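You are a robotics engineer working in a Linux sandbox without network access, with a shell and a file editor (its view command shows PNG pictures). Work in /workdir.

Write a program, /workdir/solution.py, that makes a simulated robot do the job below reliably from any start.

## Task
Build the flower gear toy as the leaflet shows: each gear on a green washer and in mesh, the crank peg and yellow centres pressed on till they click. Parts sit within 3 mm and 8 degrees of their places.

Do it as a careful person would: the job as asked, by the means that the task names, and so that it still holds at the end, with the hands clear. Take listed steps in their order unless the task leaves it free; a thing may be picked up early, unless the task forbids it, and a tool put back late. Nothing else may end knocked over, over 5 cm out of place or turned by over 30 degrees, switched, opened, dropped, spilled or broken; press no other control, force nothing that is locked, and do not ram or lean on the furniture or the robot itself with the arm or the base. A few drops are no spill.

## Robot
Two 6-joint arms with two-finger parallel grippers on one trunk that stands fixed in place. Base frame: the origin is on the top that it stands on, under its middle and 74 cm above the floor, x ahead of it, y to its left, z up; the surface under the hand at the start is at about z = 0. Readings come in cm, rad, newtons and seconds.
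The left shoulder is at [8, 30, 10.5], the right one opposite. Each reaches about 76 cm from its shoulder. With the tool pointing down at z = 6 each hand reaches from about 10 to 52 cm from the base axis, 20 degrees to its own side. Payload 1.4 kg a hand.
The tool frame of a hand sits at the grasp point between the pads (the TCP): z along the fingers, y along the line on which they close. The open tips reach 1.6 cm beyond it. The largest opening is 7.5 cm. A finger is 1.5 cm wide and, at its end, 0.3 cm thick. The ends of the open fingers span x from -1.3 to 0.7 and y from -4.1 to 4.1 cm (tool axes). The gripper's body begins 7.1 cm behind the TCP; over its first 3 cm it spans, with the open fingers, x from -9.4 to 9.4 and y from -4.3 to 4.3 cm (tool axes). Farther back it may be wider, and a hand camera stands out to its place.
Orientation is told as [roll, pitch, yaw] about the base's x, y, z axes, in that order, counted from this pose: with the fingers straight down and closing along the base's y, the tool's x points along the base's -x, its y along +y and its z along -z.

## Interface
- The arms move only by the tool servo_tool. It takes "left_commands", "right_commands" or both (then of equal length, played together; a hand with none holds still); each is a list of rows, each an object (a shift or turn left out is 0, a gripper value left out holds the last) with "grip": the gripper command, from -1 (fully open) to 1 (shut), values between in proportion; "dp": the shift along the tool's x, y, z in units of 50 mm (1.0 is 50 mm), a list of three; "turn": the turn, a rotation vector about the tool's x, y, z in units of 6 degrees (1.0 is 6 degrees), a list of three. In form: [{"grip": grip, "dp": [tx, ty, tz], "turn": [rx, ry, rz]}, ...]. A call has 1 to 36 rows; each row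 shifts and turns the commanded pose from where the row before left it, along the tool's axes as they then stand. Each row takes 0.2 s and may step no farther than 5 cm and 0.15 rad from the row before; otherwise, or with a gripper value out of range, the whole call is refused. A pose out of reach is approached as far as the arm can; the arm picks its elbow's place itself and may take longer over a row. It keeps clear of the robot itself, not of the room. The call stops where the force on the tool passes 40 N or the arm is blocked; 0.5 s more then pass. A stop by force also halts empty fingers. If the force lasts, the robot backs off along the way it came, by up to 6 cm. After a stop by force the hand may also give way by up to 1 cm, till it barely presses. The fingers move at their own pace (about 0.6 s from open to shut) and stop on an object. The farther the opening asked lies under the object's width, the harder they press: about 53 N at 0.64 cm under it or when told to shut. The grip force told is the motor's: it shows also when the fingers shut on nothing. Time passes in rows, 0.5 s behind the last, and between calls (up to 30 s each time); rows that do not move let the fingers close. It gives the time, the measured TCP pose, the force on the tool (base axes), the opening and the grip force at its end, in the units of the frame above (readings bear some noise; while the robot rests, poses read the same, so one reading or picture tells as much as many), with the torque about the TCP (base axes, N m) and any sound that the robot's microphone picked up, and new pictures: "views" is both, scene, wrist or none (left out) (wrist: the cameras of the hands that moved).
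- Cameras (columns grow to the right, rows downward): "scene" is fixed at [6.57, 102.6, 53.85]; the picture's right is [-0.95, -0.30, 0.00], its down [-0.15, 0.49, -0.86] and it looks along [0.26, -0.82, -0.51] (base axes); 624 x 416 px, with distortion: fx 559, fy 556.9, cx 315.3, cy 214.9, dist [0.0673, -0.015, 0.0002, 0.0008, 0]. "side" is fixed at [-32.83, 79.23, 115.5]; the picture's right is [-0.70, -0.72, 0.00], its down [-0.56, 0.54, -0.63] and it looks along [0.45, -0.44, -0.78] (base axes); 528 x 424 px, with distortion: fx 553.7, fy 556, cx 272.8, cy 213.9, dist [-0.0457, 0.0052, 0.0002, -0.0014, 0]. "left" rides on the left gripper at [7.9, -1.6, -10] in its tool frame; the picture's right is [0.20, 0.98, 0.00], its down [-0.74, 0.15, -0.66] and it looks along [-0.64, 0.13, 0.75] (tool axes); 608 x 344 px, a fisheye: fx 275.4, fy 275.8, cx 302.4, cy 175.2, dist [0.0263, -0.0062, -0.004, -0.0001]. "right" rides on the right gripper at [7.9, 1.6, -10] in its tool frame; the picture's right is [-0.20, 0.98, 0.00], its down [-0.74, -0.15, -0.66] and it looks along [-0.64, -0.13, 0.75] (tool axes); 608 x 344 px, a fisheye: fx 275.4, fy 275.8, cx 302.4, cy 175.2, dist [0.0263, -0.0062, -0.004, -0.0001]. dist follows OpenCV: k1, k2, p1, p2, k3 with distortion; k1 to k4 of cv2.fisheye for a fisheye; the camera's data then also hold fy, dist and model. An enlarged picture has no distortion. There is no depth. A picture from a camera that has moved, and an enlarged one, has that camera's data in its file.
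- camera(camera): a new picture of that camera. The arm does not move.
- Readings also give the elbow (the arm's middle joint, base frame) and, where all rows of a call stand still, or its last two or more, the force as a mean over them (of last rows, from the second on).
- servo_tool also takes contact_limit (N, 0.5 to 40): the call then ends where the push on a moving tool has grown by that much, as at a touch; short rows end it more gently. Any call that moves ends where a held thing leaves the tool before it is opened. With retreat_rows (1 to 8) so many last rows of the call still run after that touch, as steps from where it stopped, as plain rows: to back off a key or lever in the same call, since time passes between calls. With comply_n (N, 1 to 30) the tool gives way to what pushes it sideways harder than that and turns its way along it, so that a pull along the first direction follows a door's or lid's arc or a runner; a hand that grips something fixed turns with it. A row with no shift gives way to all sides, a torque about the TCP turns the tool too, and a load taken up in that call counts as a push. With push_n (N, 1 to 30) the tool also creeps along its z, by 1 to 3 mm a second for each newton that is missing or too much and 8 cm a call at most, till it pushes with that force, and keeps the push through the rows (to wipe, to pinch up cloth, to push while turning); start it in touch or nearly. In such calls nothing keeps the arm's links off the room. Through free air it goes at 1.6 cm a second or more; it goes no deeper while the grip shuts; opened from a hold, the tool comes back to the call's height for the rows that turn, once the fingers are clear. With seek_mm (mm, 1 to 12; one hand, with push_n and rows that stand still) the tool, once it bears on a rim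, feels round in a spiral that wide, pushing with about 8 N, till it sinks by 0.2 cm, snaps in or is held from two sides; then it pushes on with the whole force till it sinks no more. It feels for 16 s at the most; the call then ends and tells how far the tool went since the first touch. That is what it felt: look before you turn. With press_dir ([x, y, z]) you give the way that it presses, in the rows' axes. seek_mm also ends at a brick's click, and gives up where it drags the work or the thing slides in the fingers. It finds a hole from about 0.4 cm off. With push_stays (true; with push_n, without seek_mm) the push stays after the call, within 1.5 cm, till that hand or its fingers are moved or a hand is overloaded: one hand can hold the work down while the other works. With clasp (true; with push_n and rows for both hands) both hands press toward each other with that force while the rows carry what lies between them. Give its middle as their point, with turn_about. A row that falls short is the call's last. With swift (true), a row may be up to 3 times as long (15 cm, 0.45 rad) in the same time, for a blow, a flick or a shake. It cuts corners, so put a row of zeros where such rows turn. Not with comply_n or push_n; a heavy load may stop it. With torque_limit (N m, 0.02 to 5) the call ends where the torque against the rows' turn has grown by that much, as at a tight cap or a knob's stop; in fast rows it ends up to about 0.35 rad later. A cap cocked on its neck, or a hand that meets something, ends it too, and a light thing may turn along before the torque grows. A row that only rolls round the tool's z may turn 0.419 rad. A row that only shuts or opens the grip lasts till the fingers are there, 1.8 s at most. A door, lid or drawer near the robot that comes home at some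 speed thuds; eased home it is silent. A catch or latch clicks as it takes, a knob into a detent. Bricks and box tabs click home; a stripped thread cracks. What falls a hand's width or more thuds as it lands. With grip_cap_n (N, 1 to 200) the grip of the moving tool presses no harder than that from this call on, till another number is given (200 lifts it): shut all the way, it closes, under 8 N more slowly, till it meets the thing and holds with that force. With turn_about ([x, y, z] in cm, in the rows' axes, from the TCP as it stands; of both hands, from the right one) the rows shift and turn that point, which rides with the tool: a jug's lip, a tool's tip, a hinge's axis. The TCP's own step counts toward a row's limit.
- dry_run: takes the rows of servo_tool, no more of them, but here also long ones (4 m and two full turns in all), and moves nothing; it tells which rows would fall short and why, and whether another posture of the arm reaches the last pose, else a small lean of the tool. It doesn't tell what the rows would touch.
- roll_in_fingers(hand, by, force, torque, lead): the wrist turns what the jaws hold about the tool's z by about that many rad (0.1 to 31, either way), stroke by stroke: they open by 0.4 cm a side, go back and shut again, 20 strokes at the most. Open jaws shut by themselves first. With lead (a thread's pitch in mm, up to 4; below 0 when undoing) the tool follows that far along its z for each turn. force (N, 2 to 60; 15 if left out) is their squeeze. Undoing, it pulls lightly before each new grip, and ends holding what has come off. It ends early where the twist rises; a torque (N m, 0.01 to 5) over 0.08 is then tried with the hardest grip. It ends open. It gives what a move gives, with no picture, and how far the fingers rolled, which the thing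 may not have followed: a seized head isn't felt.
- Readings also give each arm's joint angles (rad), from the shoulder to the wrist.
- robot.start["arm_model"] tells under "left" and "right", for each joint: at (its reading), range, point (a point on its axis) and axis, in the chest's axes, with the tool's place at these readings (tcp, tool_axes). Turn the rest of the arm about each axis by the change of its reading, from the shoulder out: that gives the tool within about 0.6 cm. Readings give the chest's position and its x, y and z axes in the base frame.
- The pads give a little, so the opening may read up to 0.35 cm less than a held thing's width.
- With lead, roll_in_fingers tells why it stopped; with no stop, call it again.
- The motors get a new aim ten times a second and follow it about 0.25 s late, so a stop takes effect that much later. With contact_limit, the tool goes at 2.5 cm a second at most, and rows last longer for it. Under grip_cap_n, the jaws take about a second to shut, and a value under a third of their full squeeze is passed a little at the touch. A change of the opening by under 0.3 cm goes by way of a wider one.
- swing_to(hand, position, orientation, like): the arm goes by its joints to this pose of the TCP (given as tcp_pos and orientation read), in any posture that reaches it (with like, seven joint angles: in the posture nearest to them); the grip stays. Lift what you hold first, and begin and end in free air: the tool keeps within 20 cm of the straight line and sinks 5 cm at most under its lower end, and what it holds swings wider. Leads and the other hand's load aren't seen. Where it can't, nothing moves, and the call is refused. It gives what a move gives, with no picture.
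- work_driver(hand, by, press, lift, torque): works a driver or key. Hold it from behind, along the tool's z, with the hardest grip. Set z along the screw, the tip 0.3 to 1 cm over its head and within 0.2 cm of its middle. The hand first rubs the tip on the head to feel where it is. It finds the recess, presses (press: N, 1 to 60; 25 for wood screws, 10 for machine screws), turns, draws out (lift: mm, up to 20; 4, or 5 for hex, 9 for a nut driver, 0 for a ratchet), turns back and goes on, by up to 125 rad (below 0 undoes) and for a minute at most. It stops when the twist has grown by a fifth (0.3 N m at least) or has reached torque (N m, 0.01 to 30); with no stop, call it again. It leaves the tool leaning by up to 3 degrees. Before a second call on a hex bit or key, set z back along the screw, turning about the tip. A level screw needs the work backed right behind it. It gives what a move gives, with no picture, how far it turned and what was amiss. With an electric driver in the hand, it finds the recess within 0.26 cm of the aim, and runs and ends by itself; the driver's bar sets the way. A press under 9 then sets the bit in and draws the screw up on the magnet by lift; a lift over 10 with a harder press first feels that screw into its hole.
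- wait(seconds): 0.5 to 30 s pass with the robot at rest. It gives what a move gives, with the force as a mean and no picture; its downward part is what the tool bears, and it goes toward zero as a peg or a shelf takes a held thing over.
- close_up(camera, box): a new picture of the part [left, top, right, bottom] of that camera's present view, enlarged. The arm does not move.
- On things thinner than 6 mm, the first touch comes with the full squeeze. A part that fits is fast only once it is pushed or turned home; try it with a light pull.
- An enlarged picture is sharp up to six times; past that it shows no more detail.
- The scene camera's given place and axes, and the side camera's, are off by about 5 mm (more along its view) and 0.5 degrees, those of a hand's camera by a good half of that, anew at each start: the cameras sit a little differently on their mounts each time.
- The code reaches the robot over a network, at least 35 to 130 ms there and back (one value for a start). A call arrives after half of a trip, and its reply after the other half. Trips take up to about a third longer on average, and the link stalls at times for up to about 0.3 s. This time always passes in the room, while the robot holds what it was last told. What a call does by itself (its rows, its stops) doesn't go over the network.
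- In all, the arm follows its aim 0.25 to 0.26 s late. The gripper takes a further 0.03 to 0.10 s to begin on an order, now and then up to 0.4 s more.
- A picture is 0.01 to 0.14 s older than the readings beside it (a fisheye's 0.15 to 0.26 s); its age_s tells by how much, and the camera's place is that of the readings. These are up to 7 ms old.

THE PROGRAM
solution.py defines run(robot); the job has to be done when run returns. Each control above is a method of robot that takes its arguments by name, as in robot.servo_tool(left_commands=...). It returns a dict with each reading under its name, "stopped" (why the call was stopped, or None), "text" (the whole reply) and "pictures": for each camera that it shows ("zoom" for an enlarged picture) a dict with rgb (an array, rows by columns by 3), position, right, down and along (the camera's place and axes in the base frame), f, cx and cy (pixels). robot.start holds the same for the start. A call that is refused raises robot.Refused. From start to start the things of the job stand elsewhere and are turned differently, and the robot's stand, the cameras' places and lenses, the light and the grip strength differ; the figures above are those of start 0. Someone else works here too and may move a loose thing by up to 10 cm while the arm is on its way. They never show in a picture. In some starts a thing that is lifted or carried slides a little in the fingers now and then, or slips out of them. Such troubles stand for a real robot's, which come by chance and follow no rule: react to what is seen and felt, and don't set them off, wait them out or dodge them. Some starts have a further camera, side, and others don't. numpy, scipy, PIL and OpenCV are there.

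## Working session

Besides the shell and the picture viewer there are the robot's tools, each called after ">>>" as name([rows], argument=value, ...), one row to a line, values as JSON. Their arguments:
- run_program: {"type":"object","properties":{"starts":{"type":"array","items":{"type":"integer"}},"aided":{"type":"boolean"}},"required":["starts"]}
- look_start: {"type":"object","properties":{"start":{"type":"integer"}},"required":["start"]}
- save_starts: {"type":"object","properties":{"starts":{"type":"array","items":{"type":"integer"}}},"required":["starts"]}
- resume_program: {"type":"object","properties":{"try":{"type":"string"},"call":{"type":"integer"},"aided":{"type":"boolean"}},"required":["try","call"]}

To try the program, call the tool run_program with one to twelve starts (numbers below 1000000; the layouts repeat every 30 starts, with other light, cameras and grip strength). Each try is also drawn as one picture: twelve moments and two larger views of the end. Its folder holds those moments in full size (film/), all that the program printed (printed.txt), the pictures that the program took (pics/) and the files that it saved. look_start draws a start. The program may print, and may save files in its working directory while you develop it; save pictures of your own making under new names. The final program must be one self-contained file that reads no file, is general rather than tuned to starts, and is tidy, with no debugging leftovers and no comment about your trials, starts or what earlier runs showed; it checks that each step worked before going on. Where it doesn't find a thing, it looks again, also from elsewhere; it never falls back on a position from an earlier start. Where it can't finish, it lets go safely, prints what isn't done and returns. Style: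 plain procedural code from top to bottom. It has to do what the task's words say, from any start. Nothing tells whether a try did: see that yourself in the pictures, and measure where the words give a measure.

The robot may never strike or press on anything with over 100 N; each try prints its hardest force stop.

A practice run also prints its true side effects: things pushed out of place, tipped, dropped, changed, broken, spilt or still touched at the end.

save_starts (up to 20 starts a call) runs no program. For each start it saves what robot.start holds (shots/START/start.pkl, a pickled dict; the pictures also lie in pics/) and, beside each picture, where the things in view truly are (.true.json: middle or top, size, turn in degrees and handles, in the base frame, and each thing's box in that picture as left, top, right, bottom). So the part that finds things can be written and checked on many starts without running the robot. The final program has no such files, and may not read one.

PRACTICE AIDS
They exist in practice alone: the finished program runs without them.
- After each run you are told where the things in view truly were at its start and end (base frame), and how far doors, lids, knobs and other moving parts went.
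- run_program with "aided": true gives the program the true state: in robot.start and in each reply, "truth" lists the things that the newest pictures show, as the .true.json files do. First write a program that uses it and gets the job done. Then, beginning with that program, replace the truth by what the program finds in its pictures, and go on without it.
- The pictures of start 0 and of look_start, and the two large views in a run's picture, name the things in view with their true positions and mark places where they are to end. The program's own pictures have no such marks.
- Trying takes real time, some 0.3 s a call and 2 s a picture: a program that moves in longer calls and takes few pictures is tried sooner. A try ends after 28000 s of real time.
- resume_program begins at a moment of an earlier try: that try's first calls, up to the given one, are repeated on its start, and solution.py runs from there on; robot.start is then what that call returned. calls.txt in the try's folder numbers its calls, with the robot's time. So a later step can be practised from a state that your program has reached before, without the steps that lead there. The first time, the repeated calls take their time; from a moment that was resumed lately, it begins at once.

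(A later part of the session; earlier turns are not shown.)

```bash
cd /workdir; cat src/h_job.py
```

```text
# ---------------------------------------------------------------- handling a part

def tip_height(job, arm, state=None):
    corners = moved(pose_of(job, 'hand', arm, state), [[x, 0, TIP_CORNER[2]] for x in (TIP_CORNER[0], 0.8)])
    return corners[:, 2].min()


def bear_on(job, arm, hand, height):
    """Sink by hand(z) until height(state) stops following, and learn from it that this height is zero."""
    for depth in (0.5, 1.0, 1.5):
        if not sink(job, arm, hand(-depth)):
            return False
        if height(job.state) > 0.27 - depth:
            slope = slopes(lambda state: np.array([height(state)]), job.state)[0]
            trace('touch', round(height(job.state), 2), depth, round(np.sqrt(slope @ job.doubt @ slope), 2))
            if abs(height(job.state)) > 0.35 + 3 * np.sqrt(slope @ job.doubt @ slope):
                return False
            correct(job, lambda state: np.array([height(state) - GIVE]), np.eye(1) * 0.1 ** 2)
            return True
    return False


def pick(job, arm, part, yaw, lean):
    """Come down round a loose part until the fingertips touch, grip it and lift it."""
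    kind = part.kind
    floor = DISC * (kind in GEARS)
    job.part = flat(*part.pose[:2, 3], 0, yaw_of(part.pose))
    forget(job, PART, 0, [0.6, 0.6, 0.005, 0.003, 0.003, 0.1])

    def hand(height):
        return hand_at([*pose_of(job, 'loose')[:2, 3], floor + height], yaw + job.state[PART][5], lean)

    if not go(job, arm, hand(HEIGHT[kind] - floor + 1), hand(0), opening=OPENING[kind], look=True):
        return False
    if not see_part(job, arm, arm.picture, kind, 'loose', 2, 0.11):
        return False
    if apart(hand(0)[:2, 3], pose_of(job, 'hand', arm)[:2, 3]) > 0.3:
        settle(job, arm, hand(HEIGHT[kind] - floor + 0.7), look=True)
        if not see_part(job, arm, arm.picture, kind, 'loose', 0.6, 0.06):
            return False
    for _ in range(3):
        down = settle(job, arm, hand(0.5)) and bear_on(job, arm, hand, lambda state: tip_height(job, arm, state) - floor)
        trace('astride', (inverse(hand(0)) @ pose_of(job, 'hand', arm))[:3, 3])
        if not down or apart(hand(0)[:2, 3], pose_of(job, 'hand', arm)[:2, 3]) < 0.22:
            break
    if down and GRIP_LEVEL[kind] > floor:
        down = settle(job, arm, hand(GRIP_LEVEL[kind]))
    if down:
        arm.held, arm.lean = kind, lean
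        steer(job, arm, [], opening=0, rest=3, grip_cap_n=25)
    if not holding(arm):
        trace('! pick failed', down, arm.opening)
        let_go(job, arm, OPENING[kind], HEIGHT[kind] + 1)
        return False
    upright = inverse(hand_at([0, 0, GRIP_LEVEL[kind]], 0, lean))
    lying = inverse(upright) @ inverse(pose_of(job, 'hand', arm)) @ pose_of(job, 'loose')
    job.grip = upright @ flat(lying[0, 3], 0, lying[2, 3] * (kind == PEG), yaw_of(lying))
    forget(job, HELD, 0, [0.12, 0.12, 0.08 if kind == PEG else 0.02, 0.01, 0.01, 0.04])
    strike(job, part)
    rise(job, arm, 2.4, grip_cap_n=200, look=True)
    if holding(arm):
        see_held(job, arm)
    return holding(arm)


def let_go(job, arm, opening, height, **options):
    """Ease any push, open the fingers and lift the hand."""
    sink(job, arm, pose_of(job, 'hand', arm))
    steer(job, arm, [], opening=opening, rest=2, grip_cap_n=200)
    arm.held = None
    rise(job, arm, height, **options)


def turn_in_hand(job, arm):
    return yaw_of(hand_at([0, 0, 0], 0, arm.lean) @ grip_of(job))


def put_down(job, arm, spots):
    """Stand the held part on the first of some spots of the table that the hand can get to."""
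    kind = arm.held
    for spot in spots:
        cost, yaw = best_yaw(job, arm, kind, spot, arm.lean, HEIGHT[kind] - GRIP_LEVEL[kind] + 1.4)
        seat = flat(*spot, yaw + turn_in_hand(job, arm))

        def hand(height):
            return lifted(seat, height) @ inverse(grip_of(job))

        if not holding(arm):
            break
        if cost < 8 and go(job, arm, hand(2), hand(0), look=True):
            see_held(job, arm)
            if settle(job, arm, hand(0.6)) and holding(arm):
                bear_on(job, arm, hand, lambda state: pose_of(job, 'held', arm, state)[2, 3])
                pose = pose_of(job, 'held', arm)
                job.loose.append(SimpleNamespace(kind=kind, pose=flat(*pose[:2, 3], 0, yaw_of(pose)), range=60, picture=None))
                let_go(job, arm, OPENING[kind], HEIGHT[kind] - GRIP_LEVEL[kind] + 1.4)
                return True
    return False


def stud_place(red):
    return red.pose @ flat(STUD_OFFSET, 0, DISC)


def built(job, kind):
    return next(place for place in job.built if place.kind == kind)


def above_seat(job, arm, place, state=None):
    """Where the held part's foot is, counted from its seat along the base's axes."""
    return (pose_of(job, 'held', arm, state) - pose_of(job, 'board', arm, state) @ place.pose)[:3, 3]


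def hand_over(job, place, height, shift=(0, 0), turn=0.0):
    return flat(*shift, height) @ seat_of(job, place) @ flat(0, 0, 0, turn) @ inverse(grip_of(job))


def line_up(job, arm, place, shift):
    """Bring the held part to rest just over its pin, by sight and then by the readings."""
    height = PIN[place.kind] + 0.4
    for _ in range(4):
        if not settle(job, arm, hand_over(job, place, height, shift), look=True, rest=0) or not holding(arm):
            return False
        board_seen = see_board(job, arm)
        see_held(job, arm)
        if place.kind == PEG:
            see_mounted(job, arm, built(job, 'red'), 0.02)
            place.pose = stud_place(built(job, 'red')) @ flat(0, 0, 0, place.turn - yaw_of(stud_place(built(job, 'red'))))
        trace('over', board_seen, above_seat(job, arm, place) - [*shift, height])
        if apart(above_seat(job, arm, place), shift) > 1.5 or not board_seen:
            return False
        if apart(above_seat(job, arm, place), shift) < 0.3:
            break
    bias = np.zeros(2)
    for attempt in range(4):
        off = above_seat(job, arm, place)[:2] - shift
        if np.hypot(*off) < 0.06:
            break
        bias -= 0.6 * off * (attempt > 0)
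        if not settle(job, arm, hand_over(job, place, height - 0.1, shift + bias)):
            return False
        trace('aligned', above_seat(job, arm, place) - [*shift, height - 0.1])
    place.shift = shift + bias
    return True


def wiggle(job, arm, place, twirl):
    """Press lightly while the part circles round its pin and turns to and fro."""
    height = above_seat(job, arm, place)[2] - 0.6
    angles = np.linspace(0, 2 * np.pi, 9)
    poses = [hand_over(job, place, height, 0.15 * np.array([np.cos(a), np.sin(a)]), twirl * np.sin(a)) for a in angles]
    return follow(job, arm, [angles_for(job, arm, pose) for pose in poses], pace=0.15)


def clicked(job):
    return job.sounds[-1:] in (['snap'], ['click'])


def press_home(job, arm, place):
    """Push a part that is on its pin down to its seat; a centre or the peg until it clicks."""
    if place.kind in (CENTRE, PEG):
        for depth in (1.0, 1.7, 2.5):
            if clicked(job):
                break
            sink(job, arm, hand_over(job, place, -depth, place.shift))
            trace('press', depth, above_seat(job, arm, place))
        return clicked(job)
    for twirl in (0.08, 0.14, 0.22, 0.3, None):
        height = above_seat(job, arm, place)[2]
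        goal = height - 1.1 if height > PIN[place.kind] - 0.9 else -0.35
        sink(job, arm, hand_over(job, place, goal, place.shift), pace=0.5)
        trace('down', goal, above_seat(job, arm, place))
        if above_seat(job, arm, place)[2] < 0.35 or not holding(arm):
            break
        if twirl and above_seat(job, arm, place)[2] > goal + 0.5:
            wiggle(job, arm, place, twirl * (place.kind in GEARS))
            trace('wiggled', twirl, above_seat(job, arm, place))
    return above_seat(job, arm, place)[2] < 0.35


def mount(job, arm, place):
    """Carry the held part to its place and put it on. Returns whether it went home."""
    kind, pin = place.kind, PIN[place.kind]
    hover = max(AXLE_TOP + 0.8 - place.pose[2, 3], pin + 0.8)
    for _ in range(4):
        seat, turn = seat_of(job, place), turn_in_hand(job, arm)
        yaws = yaw_of(seat) - turn + np.arange(FOLDS[kind]) * 2 * np.pi / FOLDS[kind] if place.in_mesh else None
        cost, yaw = best_yaw(job, arm, kind, seat[:3, 3], arm.lean, hover + 0.2, yaws)
        if cost > 12 or not holding(arm):
            return False
        place.pose = place.pose @ flat(0, 0, 0, yaw + turn - yaw_of(seat))
        place.turn = yaw_of(place.pose)
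        trace('mount', kind, round(cost, 1), round(np.degrees(wrapped(yaw - heading_of(arm, seat[:3, 3])))))
        if go(job, arm, hand_over(job, place, hover), hand_over(job, place, 0)):
            break
    else:
        return False
    for shift in np.array(SEARCH) @ spin(2, yaw)[:2, :2].T:
        if not line_up(job, arm, place, shift):
            return False
        job.sounds = []
        sink(job, arm, hand_over(job, place, max(pin - 1.1, -0.35), place.shift))
        height = above_seat(job, arm, place)[2]
        trace('sunk', above_seat(job, arm, place), 'pin', pin)
        if height < pin - 0.3 and press_home(job, arm, place):
            return holding(arm)
        if not holding(arm):
            return False
        if abs(above_seat(job, arm, place)[2] - pin) < 0.5:
            job.doubt[HELD, HELD][2, 2] += 0.1 ** 2
            correct(job, lambda state: above_seat(job, arm, place, state)[2:] - pin + 0.05, np.eye(1) * 0.08 ** 2)
        else:
            rise(job, arm, pin + 0.5 - above_seat(job, arm, place)[2])
    return False


# ---------------------------------------------------------------- the job

def use(job, arm):
    other = other_arm(job, arm)
    other.parked = other.parked or go(job, other, stance(other, *PARKED))
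    arm.parked = False


def look_round(job, arm, point, yaw=None, lean=0.0, opening=WIDEST):
    """Look at a point and take in all that the picture shows."""
    use(job, arm)
    opening = opening if arm.knows_tips else WIDEST
    if not look_at(job, arm, point, heading_of(arm, point) if yaw is None else yaw, lean, opening):
        return False
    if not arm.knows_tips:
        see_fingertips(job, arm)
    see_board(job, arm)
    scan(job, arm)
    return True


def survey(job):
    """Look over the table with both hands: find the board, the leaflet and the parts."""
    views = [SimpleNamespace(**vars(arm)) for arm in job.arms]
    for stances in (SURVEY, [(heading + 0.45, reach, 17, turn + 0.6, 0.3) for heading, reach, _, turn, _ in SURVEY]):
        for arm in job.arms:
            if arm.opening > WIDEST - 0.15:
                see_fingertips(job, arm)
            get_in_step(job, arm)
            for place, opening in zip(stances, (WIDEST, 3, 0.3)):
                follow(job, arm, [backward(arm, stance(arm, *place))], pace=4, opening=opening, look=True, rest=1)
                views.append(SimpleNamespace(**vars(arm)))
                if opening == WIDEST and not arm.knows_tips:
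                    see_fingertips(job, arm)
            arm.parked = follow(job, arm, [backward(arm, stance(arm, *PARKED))], pace=4)
        if find_board(job, views):
            break
    else:
        return False
    map_table(job, views)
    for arm in job.arms:
        ends = moved(pose_of(job, 'board'), [[x, 0, BOARD_TOP] for x in (-7, 7)])
        if look_round(job, arm, min(ends, key=lambda end: apart(end, arm.base))):
            views.append(SimpleNamespace(**vars(arm)))
    map_table(job, views)
    job.loose = []
    for view in views:
        scan(job, view)
    return True


def failures(job, part):
    """How often a part has been tried in vain; one that lies far off, among other toys, begins with two."""
    spot = part.pose[:2, 3]
    return sum(apart(spot, failed) < 3 for failed in job.failed) + 2 * (apart(spot, job.state[BOARD]) > 51)


def candidates(job, kind, patience):
    """The loose parts of a kind that are worth a try, as many as are still needed, from those nearest to the board."""
    needed = (len(AXLES) if kind in (WASHER, CENTRE) else 1) - sum(place.kind == kind for place in job.built)
    parts = [part for part in job.loose if part.kind == kind and failures(job, part) < patience]
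    return sorted(parts, key=lambda part: apart(part.pose[:2, 3], job.state[BOARD]))[:needed]


def search(job, kind, patience):
    """Look over the table from further places, where least has been seen first, until a part of a kind shows."""
    points = grid(np.arange(-10, 65, 14.0), np.arange(-70, 71, 14.0), 0).reshape(-1, 3)
    points = points[(np.hypot(*(points[:, :2] - job.state[BOARD][:2]).T) < 58) & (from_leaflet(job, points) > 3)]
    unknown = on_map(job.evidence == 0, points[:, None] + grid(*[np.arange(-8, 9)] * 2, 0).reshape(-1, 3)).mean(1)
    bare = on_map(job.wood, points[:, None] + ring(9, 9, 0)).mean(1)
    order = np.argsort(-np.minimum(unknown, 0.1) - 0.1 * bare)
    near = job.missed.pop(kind) + ring(7, 7, 0, count=4) if kind in job.missed else []
    for point in [*near, *points[order][bare[order] > 0.25][:16]]:
        if candidates(job, kind, patience):
            break
        trace('search', kind, point)
        look_round(job, handiest(job, point), point, lean=0.2)
    return bool(candidates(job, kind, patience))


def fetch(job, place):
    """Find a part for a place and pick it up, planning anew whenever a step fails. Returns the plan, or None."""
    kind, patience = place.kind, 2
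    for _ in range(50):
        if not candidates(job, kind, patience) and not search(job, kind, patience):
            patience += 6
            if patience > 14:
                break
            continue
        part = max(candidates(job, kind, patience), key=lambda part: (in_sight(job.arms, part), part.pose[1, 3]))
        plan = plan_for(job, part, place)
        arm, spot = plan.arm, part.pose[:3, 3]
        trace('plan', kind, part.pose[:2, 3], arm.name, round(plan.cost, 1), 'lean', round(np.degrees(plan.lean)), 'yaw', round(np.degrees(wrapped(plan.yaw - heading_of(arm, part.pose[:3, 3])))), plan.spot)
        if not in_sight([arm], part):
            arm.aimed = part
            if look_round(job, arm, spot, plan.yaw, plan.lean, OPENING[kind]):
                if in_sight([arm], part):
                    if kind == 'red':
                        see_stud(job, arm, part)
                    continue
                miss(job, part)
        elif plan.cost == np.inf:
            miss(job, part)
        elif pick(job, arm, part, plan.yaw, plan.lean):
            return plan
        elif arm.held is not None:
            look_for_lost(job, arm)
            continue
        job.failed.append(spot)
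        arm.refused.append(angles_for(job, arm, hand_at(spot + [0, 0, GRIP_LEVEL[kind]], plan.yaw, plan.lean)))
        lose_trust(job, arm)
    return None


def in_sight(arms, part):
    return any(arm.aimed is part and part.picture is arm.picture for arm in arms)


def look_for_lost(job, arm):
    """Open a hand whose part has slipped out, and look below it."""
    trace('!! lost', arm.held, job.reply['time_s'], job.reply['stopped'], arm.opening)
    below = job.missed[arm.held] = pose_of(job, 'held', arm)[:3, 3] * [1, 1, 0]
    let_go(job, arm, OPENING[arm.held], 1.5)
    look_round(job, arm, below)


def height_on(job, arm, place):
    """How far the part that was just let go stands above its seat; None if it does not show there."""
    point = seat_of(job, place)[:3, 3]
    see_board(job, arm)
    heights = [see_mounted(job, arm, place, 0.5)]
    for turn in (0, 0.8, -0.8):
        if heights[-1] is None or heights[-1] > 0.4:
            if look_round(job, arm, point, heading_of(arm, point) + turn):
                heights.append(see_mounted(job, arm, place, 0.5))
    return min((height for height in heights if height is not None), default=None)


def bring(job, place):
    """Fetch a part and put it on its place, beginning anew whenever that fails."""
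    kind = place.kind
    for _ in range(8):
        plan = fetch(job, place)
        if plan is None:
            break
        arm = plan.arm
        if plan.spot is None and mount(job, arm, place):
            let_go(job, arm, WIDTH[kind] + 1.0, max(HEIGHT[kind] - GRIP_LEVEL[kind], PIN[kind]) + 0.9, look=True)
            job.built.append(place)
            height = height_on(job, arm, place)
            trace('placed', job, place, height)
            if height is not None or clicked(job):
                return True
            job.built.pop()
            job.missed[kind] = seat_of(job, place)[:3, 3] * [1, 1, 0]
        elif holding(arm):
            rise(job, arm, 1.5)
            put_down(job, arm, [*([] if plan.spot is None else [plan.spot]), *free_spots(job, kind)])
        if arm.held is not None:
            look_for_lost(job, arm)
    return False


def meshing(index, phase, other):
    """The turn of the gear on one axle that meshes with the gear on a neighbouring axle at a given turn."""
    towards = np.arctan2(*(AXLES[other] - AXLES[index])[::-1])
    return towards + np.pi - (np.pi - TEETH[GEARS[index]] * (towards - phase)) / TEETH[GEARS[other]]


def gear_place(job, index):
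    """The place of a gear, turned to mesh with the nearest gears on either side, through those still missing."""
    phases = []
    for step in (1, -1):
        for first in (index + step, index + 2 * step):
            if 0 <= first < len(GEARS) and any(place.kind == GEARS[first] for place in job.built):
                phase = yaw_of(built(job, GEARS[first]).pose)
                for k in range(first, index, -step):
                    phase = meshing(k, phase, k - step)
                phases.append(phase)
                break
    pitch = 2 * np.pi / TEETH[GEARS[index]]
    phase = phases[0] + wrapped(phases[-1] - phases[0], pitch) / 2 if phases else 0
    trace('phases', GEARS[index], np.degrees(wrapped(np.array(phases) - phase, pitch)))
    return SimpleNamespace(kind=GEARS[index], pose=flat(*AXLES[index], BOARD_TOP + HEIGHT[WASHER], phase), in_mesh=bool(phases))


def find_stud(job):
    """Look at the red gear on its axle until its stud shows."""
    red = built(job, 'red')
    point = seat_of(job, red)[:3, 3] + [0, 0, DISC]
    arm = min(job.arms, key=lambda arm: apart(point, arm.base))
    for turn in (0, 0.7, -0.7, 1.4, -1.4):
        if look_round(job, arm, point, heading_of(arm, point) + turn) and see_mounted(job, arm, red, 0.05) is not None:
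            turn = stud_turn(job, arm, arm.zoom, 'mounted')
            if turn is not None:
                red.pose = red.pose @ flat(0, 0, 0, turn)
                break
    return stud_place(red)


def places(job):
    """The places in the leaflet's order; each is worked out once those before it are filled."""
    from_left = sorted(AXLES, key=lambda axle: -moved(pose_of(job, 'board'), [*axle, 0])[1])
    for axle in from_left:
        yield SimpleNamespace(kind=WASHER, pose=flat(*axle, BOARD_TOP), in_mesh=False)
    for index in (4, 2, 0, 3, 1):
        yield gear_place(job, index)
    yield SimpleNamespace(kind=PEG, pose=find_stud(job), in_mesh=False)
    for axle in from_left:
        yield SimpleNamespace(kind=CENTRE, pose=flat(*axle, AXLE_SHOULDER), in_mesh=False)


def run(robot):
    job = begin(robot)
    if not survey(job):
        print('Not done: the board was not found.')
        return
    for place in places(job):
        if not bring(job, place):
            print('Not done:', place.kind, len(job.built))
            break
    else:
        print('Done')
    for arm in job.arms:
        use(job, arm)
```

```bash
cd /workdir; cat src/c_vision.py src/e_sight.py
```

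```text
# ---------------------------------------------------------------- pictures

def camera_pose(picture):
    u, _, v = np.linalg.svd(np.c_[picture['right'], picture['down'], picture['along']])
    return frame(u @ v, picture['position'])


def pixels(picture, points):
    """Where points, given in the camera's frame, show in the picture."""
    x, y, z = np.moveaxis(points, -1, 0)
    k = picture.get('dist', np.zeros(5))
    if picture.get('model') == 'fisheye':
        r = np.maximum(np.hypot(x, y), 1e-9)
        angle = np.arctan2(r, z)
        square = np.minimum(angle ** 2, 1.7)
        scale = angle * (1 + square * (k[0] + square * (k[1] + square * (k[2] + square * k[3])))) / r
        a, b = x * scale, y * scale
    else:
        a, b = x / np.maximum(z, 1e-3), y / np.maximum(z, 1e-3)
        square = np.minimum(a * a + b * b, 1.0)
        scale = 1 + square * (k[0] + square * (k[1] + square * k[4]))
        a, b = a * scale, b * scale
    return np.stack([picture['f'] * a + picture['cx'], picture.get('fy', picture['f']) * b + picture['cy']], -1)


def in_picture(picture, spots, margin=4):
    height, width = picture['rgb'].shape[:2]
    x, y = spots[..., 0], spots[..., 1]
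    inside = (x > margin) & (x < width - 1 - margin) & (y > margin) & (y < height - 1 - margin)
    if picture.get('model') == 'fisheye':
        inside &= np.hypot(x - picture['cx'], y - picture['cy']) < 0.485 * width - margin
    return inside


def hsv_of(rgb):
    flat_rgb = np.clip(rgb, 0, None).astype(np.float32).reshape(1, -1, 3) / 255
    return cv2.cvtColor(flat_rgb, cv2.COLOR_RGB2HSV).reshape(rgb.shape)


def looks(colour, hsv):
    hue, saturation, value = np.moveaxis(hsv, -1, 0)
    if colour == 'white':
        return (saturation < 0.27) & (value > 0.4)
    if colour == 'dark':
        return (saturation < np.where(hue < 70, 0.52, 0.36)) & (saturation * value < 0.14) & (value < 0.4) | (value < 0.08)
    if colour == 'wood':
        return (np.abs(hue - 34) < 7) & (saturation > 0.3) & (saturation < 0.68) & (value > 0.2)
    middle, spread, least = HUES[colour]
    if colour == CENTRE:
        spread = np.where(saturation > 0.74, spread + 4, spread)
    return (np.abs(wrapped(hue - middle, 360)) < spread) & (saturation > least) & (value > 0.1)


def colour_gain(picture):
    """The gains that bring the table's wood to its usual colour."""
    hue, saturation, value = np.moveaxis(hsv_of(picture['rgb']), -1, 0)
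    wood = (hue > 18) & (hue < 52) & (saturation > 0.28) & (saturation < 0.75) & (value > 0.3)
    return WOOD / np.median(picture['rgb'][wood], axis=0) if wood.mean() > 0.05 else np.ones(3)


def balanced(picture, gain=None):
    gain = colour_gain(picture) if gain is None else gain
    return {**picture, 'image': (picture['rgb'] * gain).astype(np.float32), 'gain': gain}


def sampled(picture, points):
    """The colours (HSV) at a grid of points in the camera's frame; black where they are out of view."""
    spots = pixels(picture, points)
    colours = cv2.remap(picture['image'], spots.astype(np.float32), None, cv2.INTER_LINEAR)
    return hsv_of(colours * (in_picture(picture, spots, 1) & (points[..., 2] > 0))[..., None])


def grid(xs, ys, z):
    return np.stack([*np.meshgrid(xs, ys), np.full((len(ys), len(xs)), z)], -1)


def shadow_of(corners, eye, z=0.0):
    return eye[:2] + (corners[:, :2] - eye[:2]) * ((eye[2] - z) / (eye[2] - corners[:, 2]))[:, None]


def best_match(layers, templates):
    """The highest mean correlation of evidence layers with templates, and its cell counted from the middle."""
    scores = 0
    for layer, template in zip(layers, templates):
        within, beside = np.maximum(template, 0), np.maximum(-template, 0)
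        weights = (within / within.sum() - beside / beside.sum()) / 2 / len(layers)
        scores = scores + cv2.matchTemplate(layer.astype(np.float32), weights.astype(np.float32), cv2.TM_CCORR)
    shifts = np.moveaxis(np.indices(scores.shape)[::-1], 0, -1) - np.array(scores.shape[::-1]) // 2
    best = np.argmax(scores - 0.02 * np.linalg.norm(shifts, axis=-1) / len(scores))
    return scores.flat[best], shifts.reshape(-1, 2)[best]


def locate(picture, shape, pose, slack, turns, cell=0.06):
    """Slide and turn a thing's silhouette over the picture near a pose: the best pose and its score, up to 1."""
    corners = np.vstack([solid[2] for solid in shape])
    eye, level = inverse(pose)[:3, 3], np.median(corners[:, 2])
    half = int(np.linalg.norm(shadow_of(corners, eye, level), axis=1).max() / cell) + 8
    steps = np.arange(-half - int(slack / cell), half + int(slack / cell) + 1) * cell
    hsv = sampled(picture, moved(pose, grid(steps, steps, level)))
    colours = sorted({solid[0] for solid in shape})
    layers = [np.where(looks(colour, hsv), 1, np.where(looks('dark', hsv), 0, -1)) for colour in colours]
    rim = cv2.getStructuringElement(cv2.MORPH_ELLIPSE, (13, 13))
    best = (-1, pose)
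    for turn in turns:
        masks = np.zeros((len(colours), 2 * half + 1, 2 * half + 1), np.uint8)
        for colour, _, solid in shape:
            shadow = shadow_of(solid @ spin(2, turn).T, eye, level) / cell + half
            hull = cv2.convexHull(np.round(shadow * 16).astype(np.int32))
            cv2.fillConvexPoly(masks[colours.index(colour)], hull, 1, shift=4)
        score, shift = best_match(layers, [2.0 * m - cv2.dilate(m, rim) - 0.8 * cv2.erode(m, rim) for m in masks])
        if score > best[0]:
            best = (score, pose @ flat(*shift * cell, 0, turn))
    return best[1], best[0]


def outline(shape, eye, step):
    """Points on a shape's silhouette as seen from eye: positions, tangents and colours."""
    hulls, samples = [], []
    for index, (_, _, corners) in enumerate(shape):
        shadow = shadow_of(corners, eye)
        first = cv2.convexHull(shadow.astype(np.float32), returnPoints=False)[:, 0]
        second = np.roll(first, -1)
        side = shadow[second] - shadow[first]
        length = np.maximum(np.linalg.norm(side, axis=1), 1e-9)
        normal = np.c_[side[:, 1], -side[:, 0]] / length[:, None]
        hulls.append((normal, (normal * shadow[first]).sum(1)))
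        walked = np.r_[0, np.cumsum(length)]
        stops = np.arange(step / 2, walked[-1], step)
        edge = np.searchsorted(walked, stops) - 1
        share = ((stops - walked[edge]) / length[edge])[:, None]
        along = corners[second[edge]] - corners[first[edge]]
        samples.append(np.c_[corners[first[edge]] + along * share, along,
                             shadow[first[edge]] + side[edge] * share, np.full(len(edge), index)])
    samples = np.vstack(samples)
    owner = samples[:, 8].astype(int)
    layer = np.array([solid[1] for solid in shape])[owner]
    free = np.ones(len(samples), bool)
    for index, (normal, bound) in enumerate(hulls):
        covered = (samples[:, 6:8] @ normal.T - bound).max(1) < 0.03
        free &= ~(covered & (owner != index) & (shape[index][1] >= layer))
    return samples[free, :3], samples[free, 3:6], np.array([solid[0] for solid in shape])[owner[free]]


def across(picture, pose, points, tangents, offset):
    """The colours at offsets (in pixels) across an outline, with the outline's pixels and normals."""
    spot = pixels(picture, moved(pose, points))
    along = pixels(picture, moved(pose, points + tangents * 1e-3)) - spot
    along /= np.maximum(np.linalg.norm(along, axis=1), 1e-12)[:, None]
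    normal = np.c_[-along[:, 1], along[:, 0]]
    line = spot[:, None] + normal[:, None] * offset[None, :, None]
    profile = sum(cv2.remap(picture['image'], (line + k * along[:, None]).astype(np.float32), None, cv2.INTER_CUBIC)
                  for k in (-1, 0, 1)) / 3
    return profile, spot, normal


def edges(picture, pose, points, tangents, colours, reach):
    """Search across a predicted outline for the thing's edge: found or not, where, and the normals."""
    offset = np.arange(-reach - 4, reach + 4.01, 0.5)
    profile, spot, normal = across(picture, pose, points, tangents, offset)
    change = np.roll(profile, -1, 1) - np.roll(profile, 1, 1)
    behind = np.roll(profile, -6, 1)
    brighter = (change * behind).sum(2) / np.maximum(np.linalg.norm(behind, axis=2), 1)
    shadow_proof = np.where(colours == 'white', 0.0, 0.96)[:, None]
    strength = np.sqrt(np.maximum((change ** 2).sum(2) - shadow_proof * brighter ** 2, 0))
    hsv = hsv_of(profile)
    fitting = np.zeros(strength.shape, bool)
    for colour in set(colours):
        rows = colours == colour
        like = looks(colour, hsv[rows])
        ends = ~np.roll(like, -5, 1) | (colour == 'white') & (brighter[rows] < -15)
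        fitting[rows] = np.roll(like, 5, 1) & ends
    dark = looks('dark', hsv)
    fitting &= ~np.roll(dark, -5, 1) & ~np.roll(dark, -7, 1) & (np.abs(offset) <= reach)
    fitting &= (strength >= np.roll(strength, 1, 1)) & (strength > np.roll(strength, -1, 1))
    score = np.where(fitting, strength * np.exp(-0.5 * (offset / reach) ** 2), 0)
    row, best = np.arange(len(spot)), np.clip(score.argmax(1), 1, len(offset) - 2)
    before, peak, after = (strength[row, best + k] for k in (-1, 0, 1))
    shift = offset[best] + np.clip(0.25 * (before - after) / np.minimum(before - 2 * peak + after, -1e-6), -1, 1)
    return (score[row, best] > 2.5) & in_picture(picture, spot), spot + normal * shift[:, None], normal


def fit(picture, shape, guess, doubt, start=None, reach=None):
    """Fit a shape's pose (in the camera's frame) to its edges, given a guess and that guess's covariance."""
    pose = guess if start is None else start
    scale = picture['f'] / np.linalg.norm(pose[:3, 3])
    size = max(np.abs(solid[2]).max() for solid in shape)
    if reach is None:
        reach = 2.5 * np.sqrt(np.trace(doubt[:3, :3]) + size ** 2 * np.trace(doubt[3:, 3:]) / 2)
    widest = np.clip(reach * scale, 6, 36)
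    trust, knowledge = np.linalg.inv(doubt), np.zeros((6, 6))
    result = SimpleNamespace(pose=pose, doubt=doubt, length=0.0, share=0.0)
    step = max(2.5 / scale, size / 60)
    for search in [*np.geomspace(widest, 3, 2 + int(np.log2(widest / 3) * 1.5)), 3]:
        if inverse(pose)[2, 3] < 4:
            return result
        points, tangents, colours = outline(shape, inverse(pose)[:3, 3], step)
        found, target, normal = edges(picture, pose, points, tangents, colours, search)
        if found.sum() < 12:
            return result

        def misses(six):
            return ((pixels(picture, moved(pose @ twist(six), points[found])) - target[found]) * normal[found]).sum(1)

        for _ in range(3):
            off, jacobian = misses(np.zeros(6)), slopes(misses, np.zeros(6))
            noise = max(1.5 * np.median(np.abs(off)), 0.2)
            weight = 1 / (1 + (off / noise / 2) ** 2) ** 2 / noise ** 2 / 6
            knowledge = jacobian.T @ (jacobian * weight[:, None])
            pull = jacobian.T @ (weight * off) + trust @ untwist(inverse(guess) @ pose)
            pose = pose @ twist(-np.linalg.solve(knowledge + trust, pull))
    close = np.abs(off) < max(0.7, 0.025 * scale)
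    return SimpleNamespace(pose=pose, doubt=np.linalg.inv(knowledge + trust), length=close.sum() * step,
                           share=close.sum() / len(points), noise=noise)


# ---------------------------------------------------------------- measuring with the hand cameras

def sight(job, arm, picture, kind, what, start=None):
    """Fit a thing to its edges and, if enough of them are found, learn from it."""
    guess, doubt = expected(job, what, arm)
    floor = np.diag([0.01] * 3 + [0.0005] * 3) ** 2
    if kind != 'board':
        ray = inverse(guess)[:3, 3] / np.linalg.norm(guess[:3, 3])
        floor = np.diag([0.015] * 3 + [0.03 / RADIUS[kind]] * 2 + [0.005]) ** 2
        floor[:3, :3] += np.outer(ray, ray) * (0.5 / RADIUS[kind]) ** 2
    doubt = 2 * doubt + 2 * floor * (what == 'loose')
    found = fit(picture, job.shapes[kind], guess, doubt, start, None if kind == 'board' else 0.3 if what == 'loose' else 0.2)
    trace('sight', kind, picture, found, guess)
    if found.length < (18 if kind == 'board' else 1.2 * RADIUS[kind]):
        return False
    if what == 'loose' and found.share < (0.22 if kind in GEARS else 0.45):
        return False
    absorb(job, what, arm, guess, doubt, found, floor)
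    return True


def see_board(job, arm):
    """Measure the board, which may have been shifted since it was last seen."""
    guess = seen(job, 'board', arm)
    pose, score = locate(arm.picture, job.shapes['board'], guess, 12, np.radians([0, -4, 4, -8, 8, -14, 14]), 0.25)
    there = locate(arm.picture, job.shapes['board'], guess, 0, [0], 0.25)[1]
    trace('board', round(score, 2), round(there, 2), untwist(inverse(guess) @ pose)[[0, 1, 5]])
    job.doubt[BOARD, BOARD] += np.diag([0.02, 0.02, 0.001]) ** 2
    if score < max(there + 0.12, 0.33):
        return there > 0.12 and sight(job, arm, arm.picture, 'board', 'board')
    if np.trace(expected(job, 'board', arm)[1][:3, :3]) < 0.5:
        shifted = pose_of(job, 'eye', arm) @ pose
        forget(job, BOARD, [*shifted[:2, 3], yaw_of(shifted)], [0.6, 0.6, 0.06])
    return sight(job, arm, arm.picture, 'board', 'board', pose)


def see_part(job, arm, picture, kind, what, slack, play):
    """Find a part within slack and a play of turn from where it is expected, and measure it."""
    turns = np.linspace(-play, play, 1 + 2 * int(play / 0.05)) if FOLDS[kind] else [0]
    pose, score = locate(picture, job.shapes[kind], seen(job, what, arm), slack, turns)
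    trace('located', kind, what, round(score, 2), untwist(inverse(seen(job, what, arm)) @ pose)[[0, 1, 5]])
    return score > 0.35 and sight(job, arm, picture, kind, what, pose)


def zoomed(job, arm, kind, what):
    middle = moved(seen(job, what, arm), [0, 0, HEIGHT[kind] / 2])
    return close_up(job, arm, middle, max(RADIUS[kind], HEIGHT[kind] / 3) + 0.9)


def see_held(job, arm):
    """Measure the part in the fingers, which may have slid since it was last seen."""
    job.doubt[HELD, HELD] += np.diag([0.08, 0.08, 0.04, 0.012, 0.012, 0.03]) ** 2
    found = see_part(job, arm, zoomed(job, arm, arm.held, 'held'), arm.held, 'held', 0.8, 0.11)
    trace('held', job, arm)
    return found


def see_mounted(job, arm, place, height_doubt):
    """Measure a part on its place: how far it stands above its seat, or None. Its turn is noted."""
    job.part = place.pose
    forget(job, PART, 0, [0.04, 0.04, height_doubt, 0.02, 0.02, 0.2])
    picture = zoomed(job, arm, place.kind, 'mounted')
    if not see_part(job, arm, picture, place.kind, 'mounted', 1.2, np.pi / max(FOLDS[place.kind], 1)):
        return None
    arm.zoom = picture
    trace('mounted', place.kind, job.state[PART][:3], np.degrees(job.state[PART][3:]))
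    place.pose = place.pose @ flat(0, 0, 0, job.state[PART][5])
    return job.state[PART][2]


def stud_turn(job, arm, picture, what):
    """The turn by whole teeth that brings the red gear's x axis to its stud, or None if the stud does not show."""
    turns, scores = np.arange(TEETH['red']) * 2 * np.pi / TEETH['red'], []
    for turn in turns:
        stud = seen(job, what, arm) @ flat(0, 0, 0, turn) @ flat(STUD_OFFSET, 0, DISC)
        points, tangents, _ = outline(shape_of('stud'), inverse(stud)[:3, 3], 0.04)
        shading = np.log(np.maximum(across(picture, stud, points, tangents, np.arange(-2, 3))[0], 0) + 20)
        scores.append(np.log(np.linalg.norm(np.diff(shading, axis=1), axis=2).max(1) + 0.01).mean())
    trace('stud', job, pose_of(job, what) @ flat(0, 0, 0, turns[np.argmax(scores)]), np.exp(scores), picture, seen(job, what, arm))
    return turns[np.argmax(scores)] if np.diff(np.sort(scores))[-1] > 0.3 else None


def see_stud(job, arm, part):
    """Turn the loose red gear's pose so that its stud stands on the x axis."""
    job.part = flat(*part.pose[:3, 3], yaw_of(part.pose))
    forget(job, PART, 0, [0.6, 0.6, 0.005, 0.003, 0.003, 0.1])
    picture = zoomed(job, arm, 'red', 'loose')
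    turn = stud_turn(job, arm, picture, 'loose') if see_part(job, arm, picture, 'red', 'loose', 0.6, 0.11) else None
    if turn is not None:
        part.pose, part.stud_seen = pose_of(job, 'loose') @ flat(0, 0, 0, turn), part.picture


def see_fingertips(job, arm):
    """Learn how the camera sits on the hand from where the wide open fingertips show. They are what stays dark."""
    corners = np.array([[TIP_CORNER[0], side * (WIDEST / 2 + TIP_CORNER[1]), TIP_CORNER[2]] for side in (1, -1)])
    picture = close_up(job, arm, moved(inverse(arm.mount), corners.mean(0)), WIDEST / 2 + 1.5, 56)
    arm.shades.append(looks('dark', hsv_of(cv2.GaussianBlur(picture['image'], (0, 0), 0.8))))
    if len(arm.shades) < 2:
        return

    def misses(state):
        return (pixels(picture, moved(seen(job, 'hand', arm, state), corners)) - spots).ravel()

    dark = cv2.morphologyEx((np.mean(arm.shades, 0) > 0.6).astype(np.uint8), cv2.MORPH_OPEN, np.ones((3, 3)))
    span, spots = int(picture['f'] / 14), []
    for x, y in pixels(picture, moved(seen(job, 'hand', arm), corners)).astype(int):
        left, top = max(x - span, 0), max(y - span, 0)
        labels = cv2.connectedComponents(dark[top:y + 2 * span, left:x + span])[1]
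        if not labels[-1].any():
            return
        rows, columns = np.nonzero(labels == np.bincount(labels[-1][labels[-1] > 0]).argmax())
        tip = rows < rows.min() + span / 4
        trace('wedge', rows.min(), round(tip.sum() / span ** 2, 3), round(np.ptp(columns[tip]) / span, 2))
        if rows.min() == 0 or np.ptp(columns[tip]) > 0.62 * span or tip.sum() < span ** 2 / 18:
            return
        spots.append([left + columns[rows < rows.min() + span / 11].mean(), top + rows.min()])
    noise, slope, off = np.eye(4) * (span * 0.02) ** 2, slopes(misses, job.state), misses(job.state)
    trace('tips', picture, np.array(spots), off, off @ np.linalg.solve(slope @ job.doubt @ slope.T + noise, off))
    if off @ np.linalg.solve(slope @ job.doubt @ slope.T + noise, off) < 25:
        correct(job, misses, noise)
        arm.knows_tips = True


def find_board(job, views):
    """Search whole pictures for the board, then calibrate the arms on every picture that shows it."""
    finds = [locate(view.picture, job.shapes['board'], inverse(pose_of(job, 'eye', view)) @ flat(30, 0), 40,
                    np.radians(np.arange(0, 360, 5)), 0.4) for view in views]
    order = np.argsort([-score for _, score in finds])
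    trace('finds', np.round([score for _, score in finds], 2))
    pose, score = finds[order[0]]
    if score < 0.45:
        return False
    pose = pose_of(job, 'eye', views[order[0]]) @ pose
    forget(job, BOARD, [*pose[:2, 3], yaw_of(pose)], [5, 5, 0.2])
    sightings = 0
    for index in order:
        let_drift(job, views[index], 0)
        sightings += see_board(job, views[index])
    return sightings > 0
```

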